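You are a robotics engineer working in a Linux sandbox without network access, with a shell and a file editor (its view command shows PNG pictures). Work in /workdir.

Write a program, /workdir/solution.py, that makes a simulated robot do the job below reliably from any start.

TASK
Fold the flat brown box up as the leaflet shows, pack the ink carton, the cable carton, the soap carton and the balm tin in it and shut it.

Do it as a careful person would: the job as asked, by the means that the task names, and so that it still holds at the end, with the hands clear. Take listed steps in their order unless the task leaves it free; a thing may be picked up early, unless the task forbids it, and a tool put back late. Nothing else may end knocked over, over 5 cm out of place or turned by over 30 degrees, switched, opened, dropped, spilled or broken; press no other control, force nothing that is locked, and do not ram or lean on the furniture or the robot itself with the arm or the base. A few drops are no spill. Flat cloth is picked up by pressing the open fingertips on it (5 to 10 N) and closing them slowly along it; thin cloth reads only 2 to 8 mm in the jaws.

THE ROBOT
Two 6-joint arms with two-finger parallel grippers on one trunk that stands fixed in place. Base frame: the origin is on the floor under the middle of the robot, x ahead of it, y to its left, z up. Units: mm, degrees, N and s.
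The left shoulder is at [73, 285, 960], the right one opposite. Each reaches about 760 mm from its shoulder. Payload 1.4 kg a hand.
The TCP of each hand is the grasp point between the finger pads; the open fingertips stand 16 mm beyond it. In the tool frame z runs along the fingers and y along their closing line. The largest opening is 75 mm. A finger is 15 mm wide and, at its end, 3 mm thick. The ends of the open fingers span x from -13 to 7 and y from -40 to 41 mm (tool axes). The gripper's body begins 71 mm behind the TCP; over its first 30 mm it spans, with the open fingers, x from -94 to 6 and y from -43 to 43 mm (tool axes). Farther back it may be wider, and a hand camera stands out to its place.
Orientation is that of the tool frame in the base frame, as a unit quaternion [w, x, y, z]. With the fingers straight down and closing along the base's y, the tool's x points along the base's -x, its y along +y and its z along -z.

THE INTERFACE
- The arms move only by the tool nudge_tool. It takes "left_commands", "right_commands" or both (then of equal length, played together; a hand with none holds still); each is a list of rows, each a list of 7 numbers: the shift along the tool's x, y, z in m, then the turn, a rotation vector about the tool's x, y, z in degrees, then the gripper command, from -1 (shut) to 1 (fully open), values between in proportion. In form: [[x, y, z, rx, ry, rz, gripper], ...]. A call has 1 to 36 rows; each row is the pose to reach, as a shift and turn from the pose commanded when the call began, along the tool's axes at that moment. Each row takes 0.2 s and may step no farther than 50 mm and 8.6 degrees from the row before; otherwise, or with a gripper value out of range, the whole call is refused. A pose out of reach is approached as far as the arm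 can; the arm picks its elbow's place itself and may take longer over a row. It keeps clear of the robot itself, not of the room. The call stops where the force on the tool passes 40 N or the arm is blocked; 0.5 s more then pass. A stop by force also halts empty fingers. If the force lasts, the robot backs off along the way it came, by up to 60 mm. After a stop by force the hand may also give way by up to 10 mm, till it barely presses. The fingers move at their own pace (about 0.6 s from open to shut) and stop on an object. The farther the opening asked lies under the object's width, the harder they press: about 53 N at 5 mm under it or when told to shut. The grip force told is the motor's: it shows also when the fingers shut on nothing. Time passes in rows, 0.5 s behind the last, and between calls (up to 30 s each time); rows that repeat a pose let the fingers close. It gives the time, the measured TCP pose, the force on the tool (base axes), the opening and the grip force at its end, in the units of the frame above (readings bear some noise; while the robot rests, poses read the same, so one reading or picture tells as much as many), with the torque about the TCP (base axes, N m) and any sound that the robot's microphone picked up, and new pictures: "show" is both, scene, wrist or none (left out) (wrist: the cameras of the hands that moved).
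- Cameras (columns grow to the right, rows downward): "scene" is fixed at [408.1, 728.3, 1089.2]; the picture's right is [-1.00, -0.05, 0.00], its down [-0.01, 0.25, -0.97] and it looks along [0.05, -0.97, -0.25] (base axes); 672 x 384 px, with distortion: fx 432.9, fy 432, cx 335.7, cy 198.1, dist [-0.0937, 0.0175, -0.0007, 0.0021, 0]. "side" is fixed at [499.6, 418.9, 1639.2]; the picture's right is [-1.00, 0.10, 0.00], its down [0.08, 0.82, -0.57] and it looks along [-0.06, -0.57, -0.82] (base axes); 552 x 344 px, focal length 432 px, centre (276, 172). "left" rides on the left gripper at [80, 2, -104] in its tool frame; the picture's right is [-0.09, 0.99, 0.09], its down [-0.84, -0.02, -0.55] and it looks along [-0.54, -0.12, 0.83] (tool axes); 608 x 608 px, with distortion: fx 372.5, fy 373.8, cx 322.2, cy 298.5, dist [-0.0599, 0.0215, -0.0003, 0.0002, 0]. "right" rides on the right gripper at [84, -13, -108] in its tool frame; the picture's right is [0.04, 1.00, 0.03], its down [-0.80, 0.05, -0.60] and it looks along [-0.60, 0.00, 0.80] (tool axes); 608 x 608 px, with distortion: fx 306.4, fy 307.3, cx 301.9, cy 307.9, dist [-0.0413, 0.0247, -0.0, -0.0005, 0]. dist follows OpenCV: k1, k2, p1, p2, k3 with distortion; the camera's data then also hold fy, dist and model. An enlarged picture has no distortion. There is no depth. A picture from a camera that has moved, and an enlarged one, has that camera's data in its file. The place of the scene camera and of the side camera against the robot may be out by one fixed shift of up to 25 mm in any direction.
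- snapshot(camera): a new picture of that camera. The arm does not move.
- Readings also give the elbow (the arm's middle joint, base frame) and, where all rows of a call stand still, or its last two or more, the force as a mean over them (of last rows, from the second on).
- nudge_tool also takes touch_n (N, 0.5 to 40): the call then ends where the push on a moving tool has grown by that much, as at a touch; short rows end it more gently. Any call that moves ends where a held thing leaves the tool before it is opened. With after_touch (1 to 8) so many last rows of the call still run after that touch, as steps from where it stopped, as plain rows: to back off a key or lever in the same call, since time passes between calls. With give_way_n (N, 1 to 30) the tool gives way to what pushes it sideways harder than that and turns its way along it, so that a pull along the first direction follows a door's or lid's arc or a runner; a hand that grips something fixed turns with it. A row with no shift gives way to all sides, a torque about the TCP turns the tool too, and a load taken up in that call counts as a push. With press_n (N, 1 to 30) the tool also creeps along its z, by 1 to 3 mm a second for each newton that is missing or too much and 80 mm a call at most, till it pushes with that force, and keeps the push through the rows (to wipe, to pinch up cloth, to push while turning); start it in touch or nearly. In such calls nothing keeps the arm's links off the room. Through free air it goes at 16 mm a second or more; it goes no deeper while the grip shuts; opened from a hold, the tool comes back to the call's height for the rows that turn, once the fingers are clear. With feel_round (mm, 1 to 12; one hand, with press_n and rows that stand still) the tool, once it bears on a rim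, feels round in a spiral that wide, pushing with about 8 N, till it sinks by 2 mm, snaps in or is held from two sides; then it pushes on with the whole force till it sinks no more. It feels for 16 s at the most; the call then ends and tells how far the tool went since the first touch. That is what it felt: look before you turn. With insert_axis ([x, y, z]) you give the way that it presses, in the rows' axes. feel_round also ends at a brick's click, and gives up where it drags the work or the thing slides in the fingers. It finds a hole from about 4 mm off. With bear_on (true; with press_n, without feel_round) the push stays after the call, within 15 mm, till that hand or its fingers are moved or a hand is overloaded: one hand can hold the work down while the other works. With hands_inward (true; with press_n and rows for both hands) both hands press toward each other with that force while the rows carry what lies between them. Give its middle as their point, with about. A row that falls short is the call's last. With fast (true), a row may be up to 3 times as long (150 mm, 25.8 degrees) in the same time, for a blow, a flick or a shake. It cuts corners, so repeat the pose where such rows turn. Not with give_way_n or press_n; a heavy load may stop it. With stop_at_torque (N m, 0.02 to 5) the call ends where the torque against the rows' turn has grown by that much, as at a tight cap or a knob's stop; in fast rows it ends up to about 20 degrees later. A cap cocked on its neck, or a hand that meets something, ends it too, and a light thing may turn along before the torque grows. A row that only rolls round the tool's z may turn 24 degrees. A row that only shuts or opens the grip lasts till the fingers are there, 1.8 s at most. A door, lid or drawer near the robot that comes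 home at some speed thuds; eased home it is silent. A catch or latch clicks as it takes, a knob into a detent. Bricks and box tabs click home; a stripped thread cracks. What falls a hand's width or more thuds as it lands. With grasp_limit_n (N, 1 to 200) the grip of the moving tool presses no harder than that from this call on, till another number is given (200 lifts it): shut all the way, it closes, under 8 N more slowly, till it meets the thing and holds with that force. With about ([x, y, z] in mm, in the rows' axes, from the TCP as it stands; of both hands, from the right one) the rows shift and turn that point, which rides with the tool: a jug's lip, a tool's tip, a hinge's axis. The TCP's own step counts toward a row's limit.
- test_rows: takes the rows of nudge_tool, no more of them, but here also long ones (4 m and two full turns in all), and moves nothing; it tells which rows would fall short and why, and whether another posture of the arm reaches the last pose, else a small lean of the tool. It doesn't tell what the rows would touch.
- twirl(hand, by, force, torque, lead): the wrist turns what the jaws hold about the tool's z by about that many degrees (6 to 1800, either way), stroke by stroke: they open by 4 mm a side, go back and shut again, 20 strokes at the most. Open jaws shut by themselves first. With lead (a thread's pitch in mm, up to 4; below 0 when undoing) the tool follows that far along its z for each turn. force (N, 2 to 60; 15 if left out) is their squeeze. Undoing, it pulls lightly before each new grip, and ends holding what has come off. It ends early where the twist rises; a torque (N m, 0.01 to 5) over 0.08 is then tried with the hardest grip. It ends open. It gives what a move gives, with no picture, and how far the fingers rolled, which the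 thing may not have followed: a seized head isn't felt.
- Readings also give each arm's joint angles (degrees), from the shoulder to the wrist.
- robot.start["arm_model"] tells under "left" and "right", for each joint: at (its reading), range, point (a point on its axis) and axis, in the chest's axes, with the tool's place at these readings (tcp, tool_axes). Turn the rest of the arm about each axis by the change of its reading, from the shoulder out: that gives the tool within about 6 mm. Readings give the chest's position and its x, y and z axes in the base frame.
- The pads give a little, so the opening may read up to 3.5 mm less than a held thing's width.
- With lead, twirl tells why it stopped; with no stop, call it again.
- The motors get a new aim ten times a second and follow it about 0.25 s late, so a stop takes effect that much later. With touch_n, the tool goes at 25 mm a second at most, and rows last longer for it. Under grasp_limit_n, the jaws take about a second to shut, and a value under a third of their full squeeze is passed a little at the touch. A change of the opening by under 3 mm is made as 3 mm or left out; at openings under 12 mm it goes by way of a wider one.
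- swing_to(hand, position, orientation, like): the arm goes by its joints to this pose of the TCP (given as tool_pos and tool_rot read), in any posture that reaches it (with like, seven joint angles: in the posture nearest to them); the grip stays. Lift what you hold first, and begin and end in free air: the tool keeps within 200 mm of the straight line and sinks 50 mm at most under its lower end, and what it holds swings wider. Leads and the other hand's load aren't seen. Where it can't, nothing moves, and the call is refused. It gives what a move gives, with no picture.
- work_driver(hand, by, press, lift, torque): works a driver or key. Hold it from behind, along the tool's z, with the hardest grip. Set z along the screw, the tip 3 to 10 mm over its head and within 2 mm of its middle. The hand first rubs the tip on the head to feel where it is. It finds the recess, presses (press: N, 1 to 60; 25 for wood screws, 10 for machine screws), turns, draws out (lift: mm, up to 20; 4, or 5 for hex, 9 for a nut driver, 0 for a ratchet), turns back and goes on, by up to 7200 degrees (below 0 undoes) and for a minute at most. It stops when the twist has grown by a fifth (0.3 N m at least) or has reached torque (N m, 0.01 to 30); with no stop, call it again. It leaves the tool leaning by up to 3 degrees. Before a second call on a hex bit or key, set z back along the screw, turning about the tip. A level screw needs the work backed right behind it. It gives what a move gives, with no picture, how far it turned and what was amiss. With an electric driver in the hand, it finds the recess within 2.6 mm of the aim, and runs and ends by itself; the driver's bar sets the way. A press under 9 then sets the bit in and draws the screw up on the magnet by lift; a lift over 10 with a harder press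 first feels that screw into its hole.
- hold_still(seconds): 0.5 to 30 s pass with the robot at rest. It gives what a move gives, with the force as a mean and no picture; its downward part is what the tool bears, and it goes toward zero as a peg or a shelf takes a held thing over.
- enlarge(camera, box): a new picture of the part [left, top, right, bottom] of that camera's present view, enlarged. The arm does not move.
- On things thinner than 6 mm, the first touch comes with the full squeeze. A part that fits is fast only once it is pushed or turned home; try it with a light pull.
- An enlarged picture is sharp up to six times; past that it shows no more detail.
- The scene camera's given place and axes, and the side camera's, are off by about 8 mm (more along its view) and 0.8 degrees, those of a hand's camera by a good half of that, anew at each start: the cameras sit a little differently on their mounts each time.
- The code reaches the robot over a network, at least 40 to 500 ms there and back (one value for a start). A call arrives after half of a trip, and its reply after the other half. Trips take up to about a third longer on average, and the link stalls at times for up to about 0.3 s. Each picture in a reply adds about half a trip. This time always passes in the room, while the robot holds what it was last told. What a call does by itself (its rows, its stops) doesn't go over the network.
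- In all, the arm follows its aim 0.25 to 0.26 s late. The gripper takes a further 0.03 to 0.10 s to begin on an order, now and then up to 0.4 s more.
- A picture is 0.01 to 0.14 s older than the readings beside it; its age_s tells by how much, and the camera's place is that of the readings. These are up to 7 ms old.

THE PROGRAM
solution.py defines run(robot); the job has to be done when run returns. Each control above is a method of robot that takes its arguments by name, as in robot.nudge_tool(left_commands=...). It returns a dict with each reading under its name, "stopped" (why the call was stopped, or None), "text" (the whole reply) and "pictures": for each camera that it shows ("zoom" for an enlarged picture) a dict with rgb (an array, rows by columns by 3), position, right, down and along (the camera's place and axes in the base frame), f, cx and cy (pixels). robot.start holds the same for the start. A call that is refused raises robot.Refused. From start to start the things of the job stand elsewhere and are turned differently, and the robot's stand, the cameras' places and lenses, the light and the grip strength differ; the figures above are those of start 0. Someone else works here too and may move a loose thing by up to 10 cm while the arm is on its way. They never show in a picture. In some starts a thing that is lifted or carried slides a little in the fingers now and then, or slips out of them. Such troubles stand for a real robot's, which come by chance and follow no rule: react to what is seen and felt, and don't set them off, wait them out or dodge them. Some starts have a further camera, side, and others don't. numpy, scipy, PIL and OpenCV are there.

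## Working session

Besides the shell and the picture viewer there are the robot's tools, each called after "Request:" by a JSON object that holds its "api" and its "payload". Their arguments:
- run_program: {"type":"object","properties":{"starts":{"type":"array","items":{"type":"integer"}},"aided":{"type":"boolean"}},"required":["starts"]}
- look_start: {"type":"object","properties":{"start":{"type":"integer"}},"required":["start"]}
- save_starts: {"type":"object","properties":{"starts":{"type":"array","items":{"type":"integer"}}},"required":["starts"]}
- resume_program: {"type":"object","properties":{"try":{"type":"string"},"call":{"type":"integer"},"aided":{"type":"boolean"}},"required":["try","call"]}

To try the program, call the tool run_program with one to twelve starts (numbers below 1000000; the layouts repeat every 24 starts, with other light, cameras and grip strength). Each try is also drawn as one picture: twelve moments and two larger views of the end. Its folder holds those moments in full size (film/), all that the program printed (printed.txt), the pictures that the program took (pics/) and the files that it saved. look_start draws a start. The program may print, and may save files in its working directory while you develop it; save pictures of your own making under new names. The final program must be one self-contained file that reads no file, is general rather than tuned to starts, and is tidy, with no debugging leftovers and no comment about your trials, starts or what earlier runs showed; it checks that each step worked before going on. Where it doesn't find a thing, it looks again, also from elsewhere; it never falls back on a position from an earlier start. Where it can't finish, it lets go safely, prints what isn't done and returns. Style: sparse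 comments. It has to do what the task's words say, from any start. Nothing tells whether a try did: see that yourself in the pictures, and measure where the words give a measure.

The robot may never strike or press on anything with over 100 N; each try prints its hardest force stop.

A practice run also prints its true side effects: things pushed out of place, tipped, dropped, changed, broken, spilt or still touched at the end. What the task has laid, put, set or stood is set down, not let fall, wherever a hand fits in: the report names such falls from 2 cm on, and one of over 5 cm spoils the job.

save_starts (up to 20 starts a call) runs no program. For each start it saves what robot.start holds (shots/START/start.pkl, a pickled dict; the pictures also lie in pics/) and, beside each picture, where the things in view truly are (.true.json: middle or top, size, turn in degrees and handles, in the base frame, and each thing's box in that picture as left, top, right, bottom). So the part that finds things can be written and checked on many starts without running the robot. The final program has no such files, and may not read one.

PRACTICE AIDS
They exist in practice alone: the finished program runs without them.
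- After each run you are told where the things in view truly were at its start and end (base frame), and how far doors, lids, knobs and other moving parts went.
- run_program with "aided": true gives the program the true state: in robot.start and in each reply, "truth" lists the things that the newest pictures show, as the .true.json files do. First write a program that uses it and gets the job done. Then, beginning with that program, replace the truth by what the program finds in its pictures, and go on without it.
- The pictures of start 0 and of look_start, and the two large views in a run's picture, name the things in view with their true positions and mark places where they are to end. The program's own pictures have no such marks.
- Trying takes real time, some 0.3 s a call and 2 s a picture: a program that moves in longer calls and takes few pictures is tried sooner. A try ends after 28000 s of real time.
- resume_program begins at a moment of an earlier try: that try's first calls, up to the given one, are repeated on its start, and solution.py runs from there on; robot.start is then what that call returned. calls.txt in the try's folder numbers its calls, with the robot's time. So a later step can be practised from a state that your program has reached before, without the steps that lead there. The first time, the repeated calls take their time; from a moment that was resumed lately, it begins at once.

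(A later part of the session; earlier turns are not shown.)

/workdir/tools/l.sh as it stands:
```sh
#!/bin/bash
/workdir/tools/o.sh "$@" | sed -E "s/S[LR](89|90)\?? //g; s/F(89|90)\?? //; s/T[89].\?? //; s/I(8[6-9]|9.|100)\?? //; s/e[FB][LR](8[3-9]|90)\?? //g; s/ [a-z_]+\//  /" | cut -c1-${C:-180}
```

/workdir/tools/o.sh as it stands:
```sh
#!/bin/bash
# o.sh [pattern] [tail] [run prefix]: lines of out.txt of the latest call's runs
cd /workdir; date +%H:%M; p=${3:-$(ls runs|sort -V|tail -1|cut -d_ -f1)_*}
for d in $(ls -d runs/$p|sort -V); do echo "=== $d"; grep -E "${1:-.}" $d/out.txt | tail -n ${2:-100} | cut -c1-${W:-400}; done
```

Request:
{"api": "run_program", "payload": {"starts": [1,4,6,7,9,10], "aided": true}}

```text
start 1: the program ran to its end; ended at 668 s after 271 calls; force stops 0; side effects: none; picture: runs/060_start1/film.png
truly, at the start (base frame, mm): flat brown box middle [408.0, -52.0, 742.0], turned -101.0 degrees; ink carton middle [316.0, 234.0, 749.0], turned 39.0 degrees; flat brown box inside top [410.0, -52.0, 743.0], turned -101.0 degrees; cable carton middle [437.0, 270.0, 749.0], turned 11.0 degrees; soap carton middle [528.0, -237.0, 750.0], turned 112.0 degrees; balm tin middle [626.0, -198.0, 752.0], turned -93.0 degrees; flat brown box left front ear middle [340.0, 85.0, 742.0], turned to -0.0 degrees (shut 90.0, open 0.0); flat brown box left side middle [431.0, 68.0, 742.0], turned to -0.0 degrees (shut 90.0, open 0.0); flat brown box wall top middle [290.0, -29.0, 742.0], turned to 0.0 degrees (shut 90.0, open 0.0); flat brown box inner wall middle [263.0, -24.0, 742.0], turned to 0.0 degrees (shut 90.0, open 0.0); flat brown box front wall middle [318.0, -35.0, 742.0], turned to 0.0 degrees (shut 90.0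, open 0.0); flat brown box left back ear middle [521.0, 51.0, 742.0], turned to 0.0 degrees (shut 90.0, open 0.0); flat brown box back wall middle [499.0, -69.0, 742.0], turned to -0.0 degrees (shut 90.0, open 0.0); flat brown box right front ear middle [295.0, -154.0, 742.0], turned to 0.0 degrees (shut 90.0, open 0.0); hub cover middle [544.0, 310.0, 754.0], turned 148.0 degrees; flat brown box right side middle [386.0, -171.0, 742.0], turned to 0.0 degrees (shut 90.0, open 0.0)
truly, at the end (base frame, mm): flat brown box middle [442.0, -57.0, 742.0], turned -81.0 degrees; ink carton middle [316.0, 234.0, 749.0], turned 39.0 degrees; flat brown box inside top [444.0, -57.0, 743.0], turned -81.0 degrees; cable carton middle [437.0, 270.0, 749.0], turned 11.0 degrees; soap carton middle [375.0, -262.0, 749.0], turned 90.0 degrees; balm tin middle [474.0, -261.0, 749.0], turned -99.0 degrees; flat brown box right front ear middle [389.0, -134.0, 768.0], turned to 87.2 degrees (shut 90.0, open 0.0); flat brown box right side middle [457.0, -153.0, 767.0], turned to 88.2 degrees (shut 90.0, open 0.0); flat brown box wall top middle [347.0, -72.0, 785.0], turned to 45.3 degrees (shut 90.0, open 0.0); flat brown box inner wall middle [370.0, -68.0, 796.0], turned to 63.0 degrees (shut 90.0, open 0.0); flat brown box front wall middle [361.0, -70.0, 762.0], turned to 51.9 degrees (shut 90.0, open 0.0); hub cover middle [544.0, 310.0, 754.0], turned 148.0 degrees; flat brown box right back ear middle [518.0, -116.0, 768.0], turned to 85.5 degrees (shut 90.0, open 0.0); flat brown box left side middle [428.0, 39.0, 767.0], turned to 87.6 degrees (shut 90.0, open 0.0); flat brown box left front ear middle [368.0, 0.0, 768.0], turned to 87.6 degrees (shut 90.0, open 0.0);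 flat brown box left back ear middle [495.0, 21.0, 768.0], turned to 88.8 degrees (shut 90.0, open 0.0)
truly, parts that move: flat brown box left front ear turns from 90 (shut) to 0 (open) degrees: -0 at the start, -68.5 to 151.8 on the way, 87.6 at the end; flat brown box left side turns from 90 (shut) to 0 (open) degrees: -0 at the start, -0 to 157.9 on the way, 87.6 at the end; flat brown box wall top turns from 90 (shut) to 0 (open) degrees: 0 at the start, 0 to 98.2 on the way, 45.3 at the end; flat brown box inner wall turns from 90 (shut) to 0 (open) degrees: 0 at the start, 0 to 108.5 on the way, 63 at the end; flat brown box front wall turns from 90 (shut) to 0 (open) degrees: 0 at the start, 0 to 90.5 on the way, 51.9 at the end; flat brown box left back ear turns from 90 (shut) to 0 (open) degrees: 0 at the start, -68.5 to 151.3 on the way, 88.8 at the end; flat brown box back wall turns from 90 (shut) to 0 (open) degrees: -0 at the start, -0.9 to 1 on the way, 0.1 at the end; flat brown box right front ear turns from 90 (shut) to 0 (open) degrees: 0 at the start, -69.6 to 151.1 on the way, 87.2 at the end
Stopped: left hand out of reach. Not done: folding the tray, raising the back wall, packing, shutting the lid.

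start 4: the program ran to its end; ended at 976 s after 372 calls; force stops 0; side effects: none; picture: runs/060_start4/film.png
truly, at the start (base frame, mm): flat brown box middle [400.0, -104.0, 739.0], turned -119.0 degrees; ink carton middle [253.0, 73.0, 746.0], turned -98.0 degrees; flat brown box inside top [401.0, -105.0, 740.0], turned -119.0 degrees; cable carton middle [379.0, 120.0, 746.0], turned -172.0 degrees; soap carton middle [372.0, -306.0, 746.0], turned -115.0 degrees; balm tin middle [516.0, -313.0, 749.0], turned 123.0 degrees; flat brown box inner wall middle [270.0, -32.0, 739.0], turned to 0.0 degrees (shut 90.0, open 0.0); flat brown box wall top middle [295.0, -46.0, 739.0], turned to 0.0 degrees (shut 90.0, open 0.0); flat brown box left front ear middle [377.0, 47.0, 739.0], turned to -0.0 degrees (shut 90.0, open 0.0); flat brown box front wall middle [319.0, -59.0, 739.0], turned to 0.0 degrees (shut 90.0, open 0.0); flat brown box right front ear middle [260.0, -166.0, 739.0], turned to -0.0 degrees (shut 90.0, open 0.0); flat brown box right side middle [341.0, -210.0, 739.0], turned to -0.0 degrees (shut 90.0, open 0.0); flat brown box left side middle [458.0, 3.0, 739.0], turned to 0.0 degrees (shut 90.0, open 0.0); flat brown box right back ear middle [421.0, -254.0, 739.0], turned to 0.0 degrees (shut 90.0, open 0.0); flat brown box back wall middle [480.0, -148.0, 739.0], turned to 0.0 degrees (shut 90.0, open 0.0); flat brown box left back ear middle [538.0, -41.0, 739.0], turned to 0.0 degrees (shut 90.0, open 0.0)
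truly, at the end (base frame, mm): flat brown box middle [361.0, -13.0, 739.0], turned -87.0 degrees; ink carton middle [368.0, -47.0, 749.0], turned -88.0 degrees; flat brown box inside top [362.0, -13.0, 740.0], turned -87.0 degrees; cable carton middle [372.0, 28.0, 749.0], turned -88.0 degrees; balm tin middle [371.0, 24.0, 767.0], turned 33.0 degrees; flat brown box right side middle [366.0, -109.0, 764.0], turned to 89.7 degrees (shut 90.0, open 0.0); flat brown box right lid wing middle [370.0, -103.0, 768.0], turned to 93.1 degrees (shut 90.0, open 0.0); flat brown box right front ear middle [301.0, -83.0, 764.0], turned to 89.6 degrees (shut 90.0, open 0.0); flat brown box left side middle [356.0, 84.0, 764.0], turned to 89.6 degrees (shut 90.0, open 0.0); flat brown box left lid wing middle [361.0, 77.0, 768.0], turned to 97.9 degrees (shut 90.0, open 0.0); flat brown box left front ear middle [294.0, 51.0, 764.0], turned to 89.6 degrees (shut 90.0, open 0.0); flat brown box wall top middle [297.0, -16.0, 789.0], turned to 88.3 degrees (shut 90.0, open 0.0); flat brown box front wall middle [294.0, -16.0, 764.0], turned to 89.4 degrees (shut 90.0, open 0.0); flat brown box inner wall middle [301.0, -16.0, 765.0], turned to 90.9 degrees (shut 90.0, open 0.0); flat brown box lid flap middle [306.0, -15.0, 764.0], turned to 85.3 degrees (shut 90.0, open 0.0); flat brown box left back ear middle [421.0, 59.0, 764.0], turned to 89.4 degrees (shut 90.0, open 0.0)
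truly, parts that move: flat brown box inner wall turns from 90 (shut) to 0 (open) degrees: 0 at the start, 0 to 109.2 on the way, 90.9 at the end; flat brown box wall top turns from 90 (shut) to 0 (open) degrees: 0 at the start, 0 to 98.2 on the way, 88.3 at the end; flat brown box left front ear turns from 90 (shut) to 0 (open) degrees: -0 at the start, -69 to 151.9 on the way, 89.6 at the end; flat brown box front wall turns from 90 (shut) to 0 (open) degrees: 0 at the start, 0 to 90.5 on the way, 89.4 at the end; flat brown box right front ear turns from 90 (shut) to 0 (open) degrees: -0 at the start, -71.4 to 149.2 on the way, 89.6 at the end; flat brown box right side turns from 90 (shut) to 0 (open) degrees: -0 at the start, -0 to 158.8 on the way, 89.7 at the end; flat brown box left side turns from 90 (shut) to 0 (open) degrees: 0 at the start, 0 to 158.1 on the way, 89.6 at the end; flat brown box right back ear turns from 90 (shut) to 0 (open) degrees: 0 at the start, -71.3 to 150.1 on the way, 89.4 at the end

start 6: the program ran to its end; ended at 118 s after 56 calls; force stops 0; side effects: none; picture: runs/060_start6/film.png
truly, at the start (base frame, mm): flat brown box middle [452.0, 73.0, 733.0], turned -99.0 degrees; ink carton middle [366.0, 351.0, 740.0], turned -75.0 degrees; flat brown box inside top [454.0, 73.0, 734.0], turned -99.0 degrees; cable carton middle [500.0, 330.0, 740.0], turned -91.0 degrees; soap carton middle [640.0, -132.0, 740.0], turned -160.0 degrees; balm tin middle [346.0, -127.0, 740.0], turned -175.0 degrees; flat brown box left front ear middle [380.0, 208.0, 733.0], turned to -0.0 degrees (shut 90.0, open 0.0); flat brown box right front ear middle [342.0, -32.0, 733.0], turned to -0.0 degrees (shut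 90.0, open 0.0); flat brown box left side middle [472.0, 193.0, 733.0], turned to 0.0 degrees (shut 90.0, open 0.0); flat brown box wall top middle [334.0, 92.0, 733.0], turned to -0.0 degrees (shut 90.0, open 0.0); flat brown box inner wall middle [306.0, 97.0, 733.0], turned to -0.0 degrees (shut 90.0, open 0.0); flat brown box front wall middle [362.0, 88.0, 733.0], turned to -0.0 degrees (shut 90.0, open 0.0); flat brown box right side middle [433.0, -47.0, 733.0], turned to 0.0 degrees (shut 90.0, open 0.0); flat brown box left back ear middle [562.0, 179.0, 733.0], turned to 0.0 degrees (shut 90.0, open 0.0); flat brown box right back ear middle [523.0, -61.0, 733.0], turned to 0.0 degrees (shut 90.0, open 0.0); flat brown box back wall middle [543.0, 58.0, 733.0], turned to -0.0 degrees (shut 90.0, open 0.0)
truly, at the end (base frame, mm): flat brown box middle [452.0, 73.0, 733.0], turned -99.0 degrees; ink carton middle [366.0, 351.0, 740.0], turned -75.0 degrees; flat brown box inside top [454.0, 73.0, 734.0], turned -99.0 degrees; cable carton middle [500.0, 330.0, 740.0], turned -91.0 degrees; soap carton middle [539.0, -160.0, 740.0], turned -160.0 degrees; balm tin middle [368.0, -199.0, 740.0], turned 153.0 degrees; flat brown box left front ear middle [380.0, 208.0, 733.0], turned to -0.0 degrees (shut 90.0, open 0.0); flat brown box inner wall middle [306.0, 97.0, 733.0], turned to -0.0 degrees (shut 90.0, open 0.0); flat brown box left side middle [472.0, 193.0, 733.0], turned to 0.0 degrees (shut 90.0, open 0.0); hub cover middle [512.0, 441.0, 744.0], turned 106.0 degrees; flat brown box wall top middle [334.0, 92.0, 733.0], turned to -0.0 degrees (shut 90.0, open 0.0); flat brown box front wall middle [362.0, 88.0, 733.0], turned to -0.0 degrees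 (shut 90.0, open 0.0); flat brown box right front ear middle [342.0, -32.0, 733.0], turned to -0.0 degrees (shut 90.0, open 0.0); flat brown box left back ear middle [562.0, 179.0, 733.0], turned to 0.0 degrees (shut 90.0, open 0.0); flat brown box right side middle [433.0, -47.0, 733.0], turned to 0.0 degrees (shut 90.0, open 0.0); flat brown box right back ear middle [523.0, -61.0, 733.0], turned to 0.0 degrees (shut 90.0, open 0.0)
truly, parts that move: flat brown box left front ear turns from 90 (shut) to 0 (open) degrees: -0 at the start, -0 to -0 on the way, -0 at the end; flat brown box right front ear turns from 90 (shut) to 0 (open) degrees: -0 at the start, -0 to -0 on the way, -0 at the end; flat brown box left side turns from 90 (shut) to 0 (open) degrees: 0 at the start, 0 to 0 on the way, 0 at the end; flat brown box wall top turns from 90 (shut) to 0 (open) degrees: -0 at the start, -0 to -0 on the way, -0 at the end; flat brown box inner wall turns from 90 (shut) to 0 (open) degrees: -0 at the start, -0 to -0 on the way, -0 at the end; flat brown box front wall turns from 90 (shut) to 0 (open) degrees: -0 at the start, -0 to -0 on the way, -0 at the end; flat brown box right side turns from 90 (shut) to 0 (open) degrees: 0 at the start, 0 to 0 on the way, 0 at the end; flat brown box left back ear turns from 90 (shut) to 0 (open) degrees: 0 at the start, 0 to 0 on the way, 0 at the end
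Stopped: the left hand cannot reach [ 544. -177.  767.]. Not done: laying the flat box out, folding the tray, raising the back wall, packing, shutting the lid.

start 7: the program ran to its end; ended at 909 s after 367 calls; force stops 0; side effects: none; picture: runs/060_start7/film.png
truly, at the start (base frame, mm): flat brown box middle [395.0, -65.0, 737.0], turned -97.0 degrees; ink carton middle [460.0, 186.0, 746.0], turned 25.0 degrees; flat brown box inside top [396.0, -66.0, 739.0], turned -97.0 degrees; cable carton middle [295.0, 220.0, 745.0], turned -5.0 degrees; soap carton middle [381.0, -241.0, 747.0], turned -144.0 degrees; balm tin middle [483.0, -290.0, 745.0], turned -115.0 degrees; flat brown box left front ear middle [318.0, 67.0, 737.0], turned to -0.0 degrees (shut 90.0, open 0.0); flat brown box left side middle [410.0, 55.0, 737.0], turned to 0.0 degrees (shut 90.0, open 0.0); flat brown box front wall middle [304.0, -54.0, 737.0], turned to -0.0 degrees (shut 90.0, open 0.0); flat brown box wall top middle [276.0, -50.0, 737.0], turned to -0.0 degrees (shut 90.0, open 0.0); flat brown box right side middle [380.0, -186.0, 737.0], turned to -0.0 degrees (shut 90.0, open 0.0); flat brown box right front ear middle [288.0, -175.0, 737.0], turned to 0.0 degrees (shut 90.0, open 0.0); flat brown box inner wall middle [248.0, -47.0, 737.0], turned to -0.0 degrees (shut 90.0, open 0.0); flat brown box left back ear middle [500.0, 44.0, 737.0], turned to 0.0 degrees (shut 90.0, open 0.0); flat brown box right back ear middle [470.0, -197.0, 737.0], turned to 0.0 degrees (shut 90.0, open 0.0); flat brown box back wall middle [486.0, -77.0, 737.0], turned to -0.0 degrees (shut 90.0, open 0.0)
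truly, at the end (base frame, mm): flat brown box middle [372.0, -6.0, 737.0], turned -85.0 degrees; ink carton middle [381.0, -40.0, 749.0], turned 96.0 degrees; flat brown box inside top [374.0, -6.0, 739.0], turned -85.0 degrees; cable carton middle [376.0, 34.0, 748.0], turned 96.0 degrees; soap carton middle [386.0, -46.0, 768.0], turned -84.0 degrees; balm tin middle [384.0, 30.0, 766.0], turned -112.0 degrees; flat brown box right side middle [382.0, -102.0, 762.0], turned to 89.7 degrees (shut 90.0, open 0.0); flat brown box right front ear middle [316.0, -79.0, 762.0], turned to 89.6 degrees (shut 90.0, open 0.0); flat brown box right lid wing middle [385.0, -96.0, 766.0], turned to 92.9 degrees (shut 90.0, open 0.0); flat brown box left side middle [363.0, 91.0, 762.0], turned to 89.5 degrees (shut 90.0, open 0.0); flat brown box left lid wing middle [368.0, 84.0, 767.0], turned to 98.4 degrees (shut 90.0, open 0.0); flat brown box left front ear middle [303.0, 55.0, 763.0], turned to 89.6 degrees (shut 90.0, open 0.0); flat brown box left back ear middle [429.0, 69.0, 763.0], turned to 89.5 degrees (shut 90.0, open 0.0); flat brown box wall top middle [309.0, -12.0, 787.0], turned to 89.0 degrees (shut 90.0, open 0.0); flat brown box right back ear middle [442.0, -68.0, 762.0], turned to 89.5 degrees (shut 90.0, open 0.0); flat brown box front wall middle [306.0, -12.0, 762.0], turned to 89.4 degrees (shut 90.0, open 0.0)
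truly, parts that move: flat brown box left front ear turns from 90 (shut) to 0 (open) degrees: -0 at the start, -71.1 to 152 on the way, 89.6 at the end; flat brown box left side turns from 90 (shut) to 0 (open) degrees: 0 at the start, 0 to 158.7 on the way, 89.5 at the end; flat brown box front wall turns from 90 (shut) to 0 (open) degrees: -0 at the start, -0 to 90.5 on the way, 89.4 at the end; flat brown box wall top turns from 90 (shut) to 0 (open) degrees: -0 at the start, -0 to 97.7 on the way, 89 at the end; flat brown box right side turns from 90 (shut) to 0 (open) degrees: -0 at the start, -0 to 158.8 on the way, 89.7 at the end; flat brown box right front ear turns from 90 (shut) to 0 (open) degrees: 0 at the start, -71.4 to 150.1 on the way, 89.6 at the end; flat brown box inner wall turns from 90 (shut) to 0 (open) degrees: -0 at the start, -0 to 109 on the way, 90.2 at the end; flat brown box left back ear turns from 90 (shut) to 0 (open) degrees: 0 at the start, -71.1 to 148.8 on the way, 89.5 at the end

start 9: the program ran to its end; ended at 886 s after 378 calls; force stops 0; side effects: none; picture: runs/060_start9/film.png
truly, at the start (base frame, mm): flat brown box middle [404.0, -78.0, 739.0], turned -69.0 degrees; ink carton middle [531.0, 103.0, 749.0], turned 58.0 degrees; flat brown box inside top [405.0, -77.0, 740.0], turned -69.0 degrees; cable carton middle [382.0, -295.0, 746.0], turned 19.0 degrees; soap carton middle [349.0, 178.0, 746.0], turned -115.0 degrees; balm tin middle [476.0, -278.0, 746.0], turned 149.0 degrees; flat brown box left front ear middle [274.0, 3.0, 739.0], turned to -0.0 degrees (shut 90.0, open 0.0); flat brown box left side middle [360.0, 36.0, 739.0], turned to 0.0 degrees (shut 90.0, open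 0.0); flat brown box right front ear middle [361.0, -224.0, 739.0], turned to -0.0 degrees (shut 90.0, open 0.0); flat brown box front wall middle [318.0, -111.0, 739.0], turned to -0.0 degrees (shut 90.0, open 0.0); flat brown box wall top middle [292.0, -121.0, 739.0], turned to -0.0 degrees (shut 90.0, open 0.0); flat brown box inner wall middle [266.0, -131.0, 739.0], turned to -0.0 degrees (shut 90.0, open 0.0); flat brown box left back ear middle [445.0, 69.0, 739.0], turned to 0.0 degrees (shut 90.0, open 0.0); flat brown box right side middle [448.0, -191.0, 739.0], turned to 0.0 degrees (shut 90.0, open 0.0); flat brown box back wall middle [489.0, -45.0, 739.0], turned to -0.0 degrees (shut 90.0, open 0.0); flat brown box left lid wing middle [533.0, 91.0, 739.0], turned to -0.0 degrees (shut 90.0, open 0.0)
truly, at the end (base frame, mm): flat brown box middle [368.0, -12.0, 739.0], turned -89.0 degrees; ink carton middle [375.0, 27.0, 749.0], turned 90.0 degrees; flat brown box inside top [369.0, -12.0, 740.0], turned -89.0 degrees; cable carton middle [378.0, -51.0, 749.0], turned 90.0 degrees; soap carton middle [378.0, 27.0, 767.0], turned -90.0 degrees; balm tin middle [383.0, -51.0, 766.0], turned 146.0 degrees; flat brown box right side middle [369.0, -109.0, 764.0], turned to 89.2 degrees (shut 90.0, open 0.0); flat brown box right lid wing middle [372.0, -103.0, 770.0], turned to 92.8 degrees (shut 90.0, open 0.0); flat brown box right front ear middle [305.0, -80.0, 764.0], turned to 89.6 degrees (shut 90.0, open 0.0); flat brown box left side middle [366.0, 85.0, 764.0], turned to 89.2 degrees (shut 90.0, open 0.0); flat brown box left lid wing middle [370.0, 78.0, 770.0], turned to 97.6 degrees (shut 90.0, open 0.0); flat brown box left front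 ear middle [303.0, 55.0, 764.0], turned to 89.6 degrees (shut 90.0, open 0.0); hub cover middle [541.0, 234.0, 750.0], turned 36.0 degrees; flat brown box right back ear middle [432.0, -80.0, 764.0], turned to 89.4 degrees (shut 90.0, open 0.0); flat brown box wall top middle [304.0, -13.0, 789.0], turned to 88.1 degrees (shut 90.0, open 0.0); flat brown box left back ear middle [430.0, 58.0, 764.0], turned to 89.5 degrees (shut 90.0, open 0.0)
truly, parts that move: flat brown box left front ear turns from 90 (shut) to 0 (open) degrees: -0 at the start, -71.3 to 149.1 on the way, 89.6 at the end; flat brown box left side turns from 90 (shut) to 0 (open) degrees: 0 at the start, 0 to 158.8 on the way, 89.2 at the end; flat brown box right front ear turns from 90 (shut) to 0 (open) degrees: -0 at the start, -71.5 to 151.3 on the way, 89.6 at the end; flat brown box front wall turns from 90 (shut) to 0 (open) degrees: -0 at the start, -0 to 90.5 on the way, 89.4 at the end; flat brown box wall top turns from 90 (shut) to 0 (open) degrees: -0 at the start, -0 to 98.1 on the way, 88.1 at the end; flat brown box inner wall turns from 90 (shut) to 0 (open) degrees: -0 at the start, -0 to 108.6 on the way, 91.1 at the end; flat brown box left back ear turns from 90 (shut) to 0 (open) degrees: 0 at the start, -71.3 to 148.7 on the way, 89.5 at the end; flat brown box right side turns from 90 (shut) to 0 (open) degrees: 0 at the start, 0 to 158.8 on the way, 89.2 at the end

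start 10: the program ran to its end; ended at 1009 s after 403 calls; force stops 0; side effects: none; picture: runs/060_start10/film.png
truly, at the start (base frame, mm): flat brown box middle [459.0, 74.0, 741.0], turned -117.0 degrees; ink carton middle [656.0, 254.0, 749.0], turned -121.0 degrees; flat brown box inside top [460.0, 73.0, 743.0], turned -117.0 degrees; cable carton middle [348.0, 398.0, 748.0], turned 151.0 degrees; soap carton middle [620.0, -167.0, 751.0], turned 19.0 degrees; balm tin middle [339.0, -127.0, 749.0], turned 2.0 degrees; flat brown box right front ear middle [321.0, 8.0, 741.0], turned to -0.0 degrees (shut 90.0, open 0.0); flat brown box inner wall middle [327.0, 141.0, 741.0], turned to 0.0 degrees (shut 90.0, open 0.0); flat brown box wall top middle [352.0, 129.0, 741.0], turned to 0.0 degrees (shut 90.0, open 0.0); flat brown box left front ear middle [432.0, 224.0, 741.0], turned to 0.0 degrees (shut 90.0, open 0.0); flat brown box front wall middle [377.0, 116.0, 741.0], turned to 0.0 degrees (shut 90.0, open 0.0); flat brown box right side middle [404.0, -34.0, 741.0], turned to -0.0 degrees (shut 90.0, open 0.0); flat brown box left side middle [514.0, 183.0, 741.0], turned to -0.0 degrees (shut 90.0, open 0.0); flat brown box right back ear middle [485.0, -75.0, 741.0], turned to 0.0 degrees (shut 90.0, open 0.0); flat brown box back wall middle [541.0, 33.0, 741.0], turned to 0.0 degrees (shut 90.0, open 0.0); flat brown box left back ear middle [595.0, 141.0, 741.0], turned to 0.0 degrees (shut 90.0, open 0.0)
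truly, at the end (base frame, mm): flat brown box middle [256.0, -121.0, 30.0], turned -111.0 degrees; ink carton middle [343.0, -11.0, 749.0], turned -88.0 degrees; flat brown box inside top [258.0, -122.0, 30.0], turned -111.0 degrees; cable carton middle [267.0, -111.0, 38.0], turned 69.0 degrees; soap carton middle [337.0, -16.0, 768.0], turned 90.0 degrees; balm tin middle [338.0, 61.0, 749.0], turned 55.0 degrees; hub cover middle [632.0, 463.0, 752.0], turned 82.0 degrees
truly, parts that move: flat brown box right front ear turns from 90 (shut) to 0 (open) degrees: -0 at the start, -72.3 to 144.8 on the way, 89.6 at the end; flat brown box inner wall turns from 90 (shut) to 0 (open) degrees: 0 at the start, 0 to 109.1 on the way, 89.6 at the end; flat brown box wall top turns from 90 (shut) to 0 (open) degrees: 0 at the start, 0 to 98.2 on the way, 89.6 at the end; flat brown box left front ear turns from 90 (shut) to 0 (open) degrees: 0 at the start, -68.4 to 150 on the way, 89.6 at the end; flat brown box front wall turns from 90 (shut) to 0 (open) degrees: 0 at the start, 0 to 90.5 on the way, 89.4 at the end; flat brown box right side turns from 90 (shut) to 0 (open) degrees: -0 at the start, -0 to 159.1 on the way, 89.3 at the end; flat brown box left side turns from 90 (shut) to 0 (open) degrees: -0 at the start, -0 to 157.9 on the way, 89.3 at the end; flat brown box right back ear turns from 90 (shut) to 0 (open) degrees: 0 at the start, -72.3 to 149.3 on the way, 85.8 at the end
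Stopped: the box was not found again. Not done: shutting the lid.
```

```bash
cd /workdir && cat > tools/s.sh <<'E'
#!/bin/bash
# short summary of the latest runs
C=${C:-120} /workdir/tools/l.sh '^## (>|EXC|MISS|PRINT|.* end )' ${1:-14} $2 | sed -E 's/stopped in row [0-9]+ //; s/; the command.*//; s/the held thing //; s/Missed//; s/^## //'
E
chmod +x tools/s.sh; tools/s.sh
```

```text
14:10
===  060_start1
MISS 152 ('the left hand cannot reach [476.  30. 770.]')
> 218  hop left hand OOR: row 9 (row 9: the arm would meet the other arm; short by 12.0 mm and 3.0 degrees)
MISS 218 ('left hand out of reach')
> 233  hop left hand OOR: row 9 (row 9: the arm would meet the other arm; short by 10.0 mm and 3.0 degrees)
MISS 233 ('left hand out of reach')
> 248  hop left hand OOR: row 9 (row 9: the arm would meet the other arm; short by 12.0 mm and 3.0 degrees)
MISS 248 ('left hand out of reach')
> 262  roll_front (right hand): left the tool
> 264  hop left hand OOR: row 9 (row 9: the arm would meet the other arm; short by 6.0 mm and 1.0 degrees)
PRINT Stopped: left hand out of reach. Not done: folding the tray, raising the back wall, packing, shutting the lid.
MISS 264 None
271 668s end | 442,-57,742,-81,0 SL88 SR88 F52 T45 I63
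===  060_start4
> 236  lock_front heard: click, click
372 976s end | 361,-13,739,-87,0 B88? L94? fl85? wL98 wR93
===  060_start6
PRINT Stopped: the left hand cannot reach [ 544. -177.  767.]. Not done: laying the flat box out, folding the tray, r
MISS 51 None
56 118s end | 452,73,733,-99,0 
===  060_start7
> 210  roll_front (right hand): left the tool
> 212  roll_front (right hand): left the tool
> 215  lock_front heard: click, click
367 909s end | 372,-6,737,-85,0 B89? L93? fl86? wL98 wR93
===  060_start9
MISS 174 ('the left hand cannot reach [469.  35. 767.]')
> 243  lock_front heard: click, click
378 886s end | 368,-12,739,-89,0 B88? L92? fl88? wL98 wR93
===  060_start10
MISS 137 ("the finger slipped off the card's edge")
MISS 217 ('the right hand cannot reach [472. -35. 767.]')
MISS 229 ('the right hand cannot reach [473. -35. 767.]')
> 282  hop (right hand): left the tool
> 283  hop left hand OOR: row 3 (row 3: the arm would meet the other arm; short by 6.0 mm and 0.0 degrees)
MISS 283 ('left hand out of reach')
> 297  roll_front (right hand): left the tool
> 300  hop left hand OOR: row 8 (row 8: the arm would meet the other arm; short by 10.0 mm and 1.0 degrees)
MISS 300 ('left hand out of reach')
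> 313  lock_front heard: click, click
> 359  carry heard: click, click, thud
PRINT Stopped: the box was not found again. Not done: shutting the lid.
MISS 399 None
403 1009s end | 256,-121,30,-111,22 B42? L9?
```

```bash
cd /workdir; wc -l src/*.py; ls runs | tail -12; cat tools/b.sh; cat tools/full.txt; cat tools/s.sh; cat tools/l.sh
```

```text
    70 src/a_math.py
   258 src/b_arm.py
    75 src/base0.py
   361 src/c_see.py
   183 src/c_table.py
     1 src/cal.py
   492 src/d_fold.py
   109 src/dbg.py
    49 src/dbg0.py
    21 src/e1.py
    16 src/e2.py
    30 src/e3.py
    31 src/e4.py
    18 src/e5.py
    20 src/e6.py
    24 src/e7.py
     7 src/e8.py
    21 src/e9.py
   322 src/e_pack.py
    38 src/kin0.py
  2146 total
058_start10
058_start2
058_start3
058_start5
058_start8
059_start3
060_start1
060_start10
060_start4
060_start6
060_start7
060_start9
#!/bin/bash
# tools/b.sh [run call] < tail   : builds solution.py (debug); with run+call embeds that saved state
cd /workdir; cat > /tmp/tail.py; cat src/[a-e]_*.py src/dbg.py /tmp/tail.py > solution.py
[ -n "$1" ] && python -c "
import base64,zlib;print('STATE=',base64.b64encode(zlib.compress(open('runs/$1/st_$2.pkl','rb').read())))" >> solution.py
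python -m py_compile solution.py
def run(robot): debug(robot,whole,MARKS)
#!/bin/bash
# short summary of the latest runs
C=${C:-120} /workdir/tools/l.sh '^## (>|EXC|MISS|PRINT|.* end )' ${1:-14} $2 | sed -E 's/stopped in row [0-9]+ //; s/; the command.*//; s/the held thing //; s/Missed//; s/^## //'
#!/bin/bash
/workdir/tools/o.sh "$@" | sed -E "s/S[LR](89|90)\?? //g; s/F(89|90)\?? //; s/T[89].\?? //; s/I(8[6-9]|9.|100)\?? //; s/e[FB][LR](8[3-9]|90)\?? //g; s/ [a-z_]+\//  /" | cut -c1-${C:-180}
```

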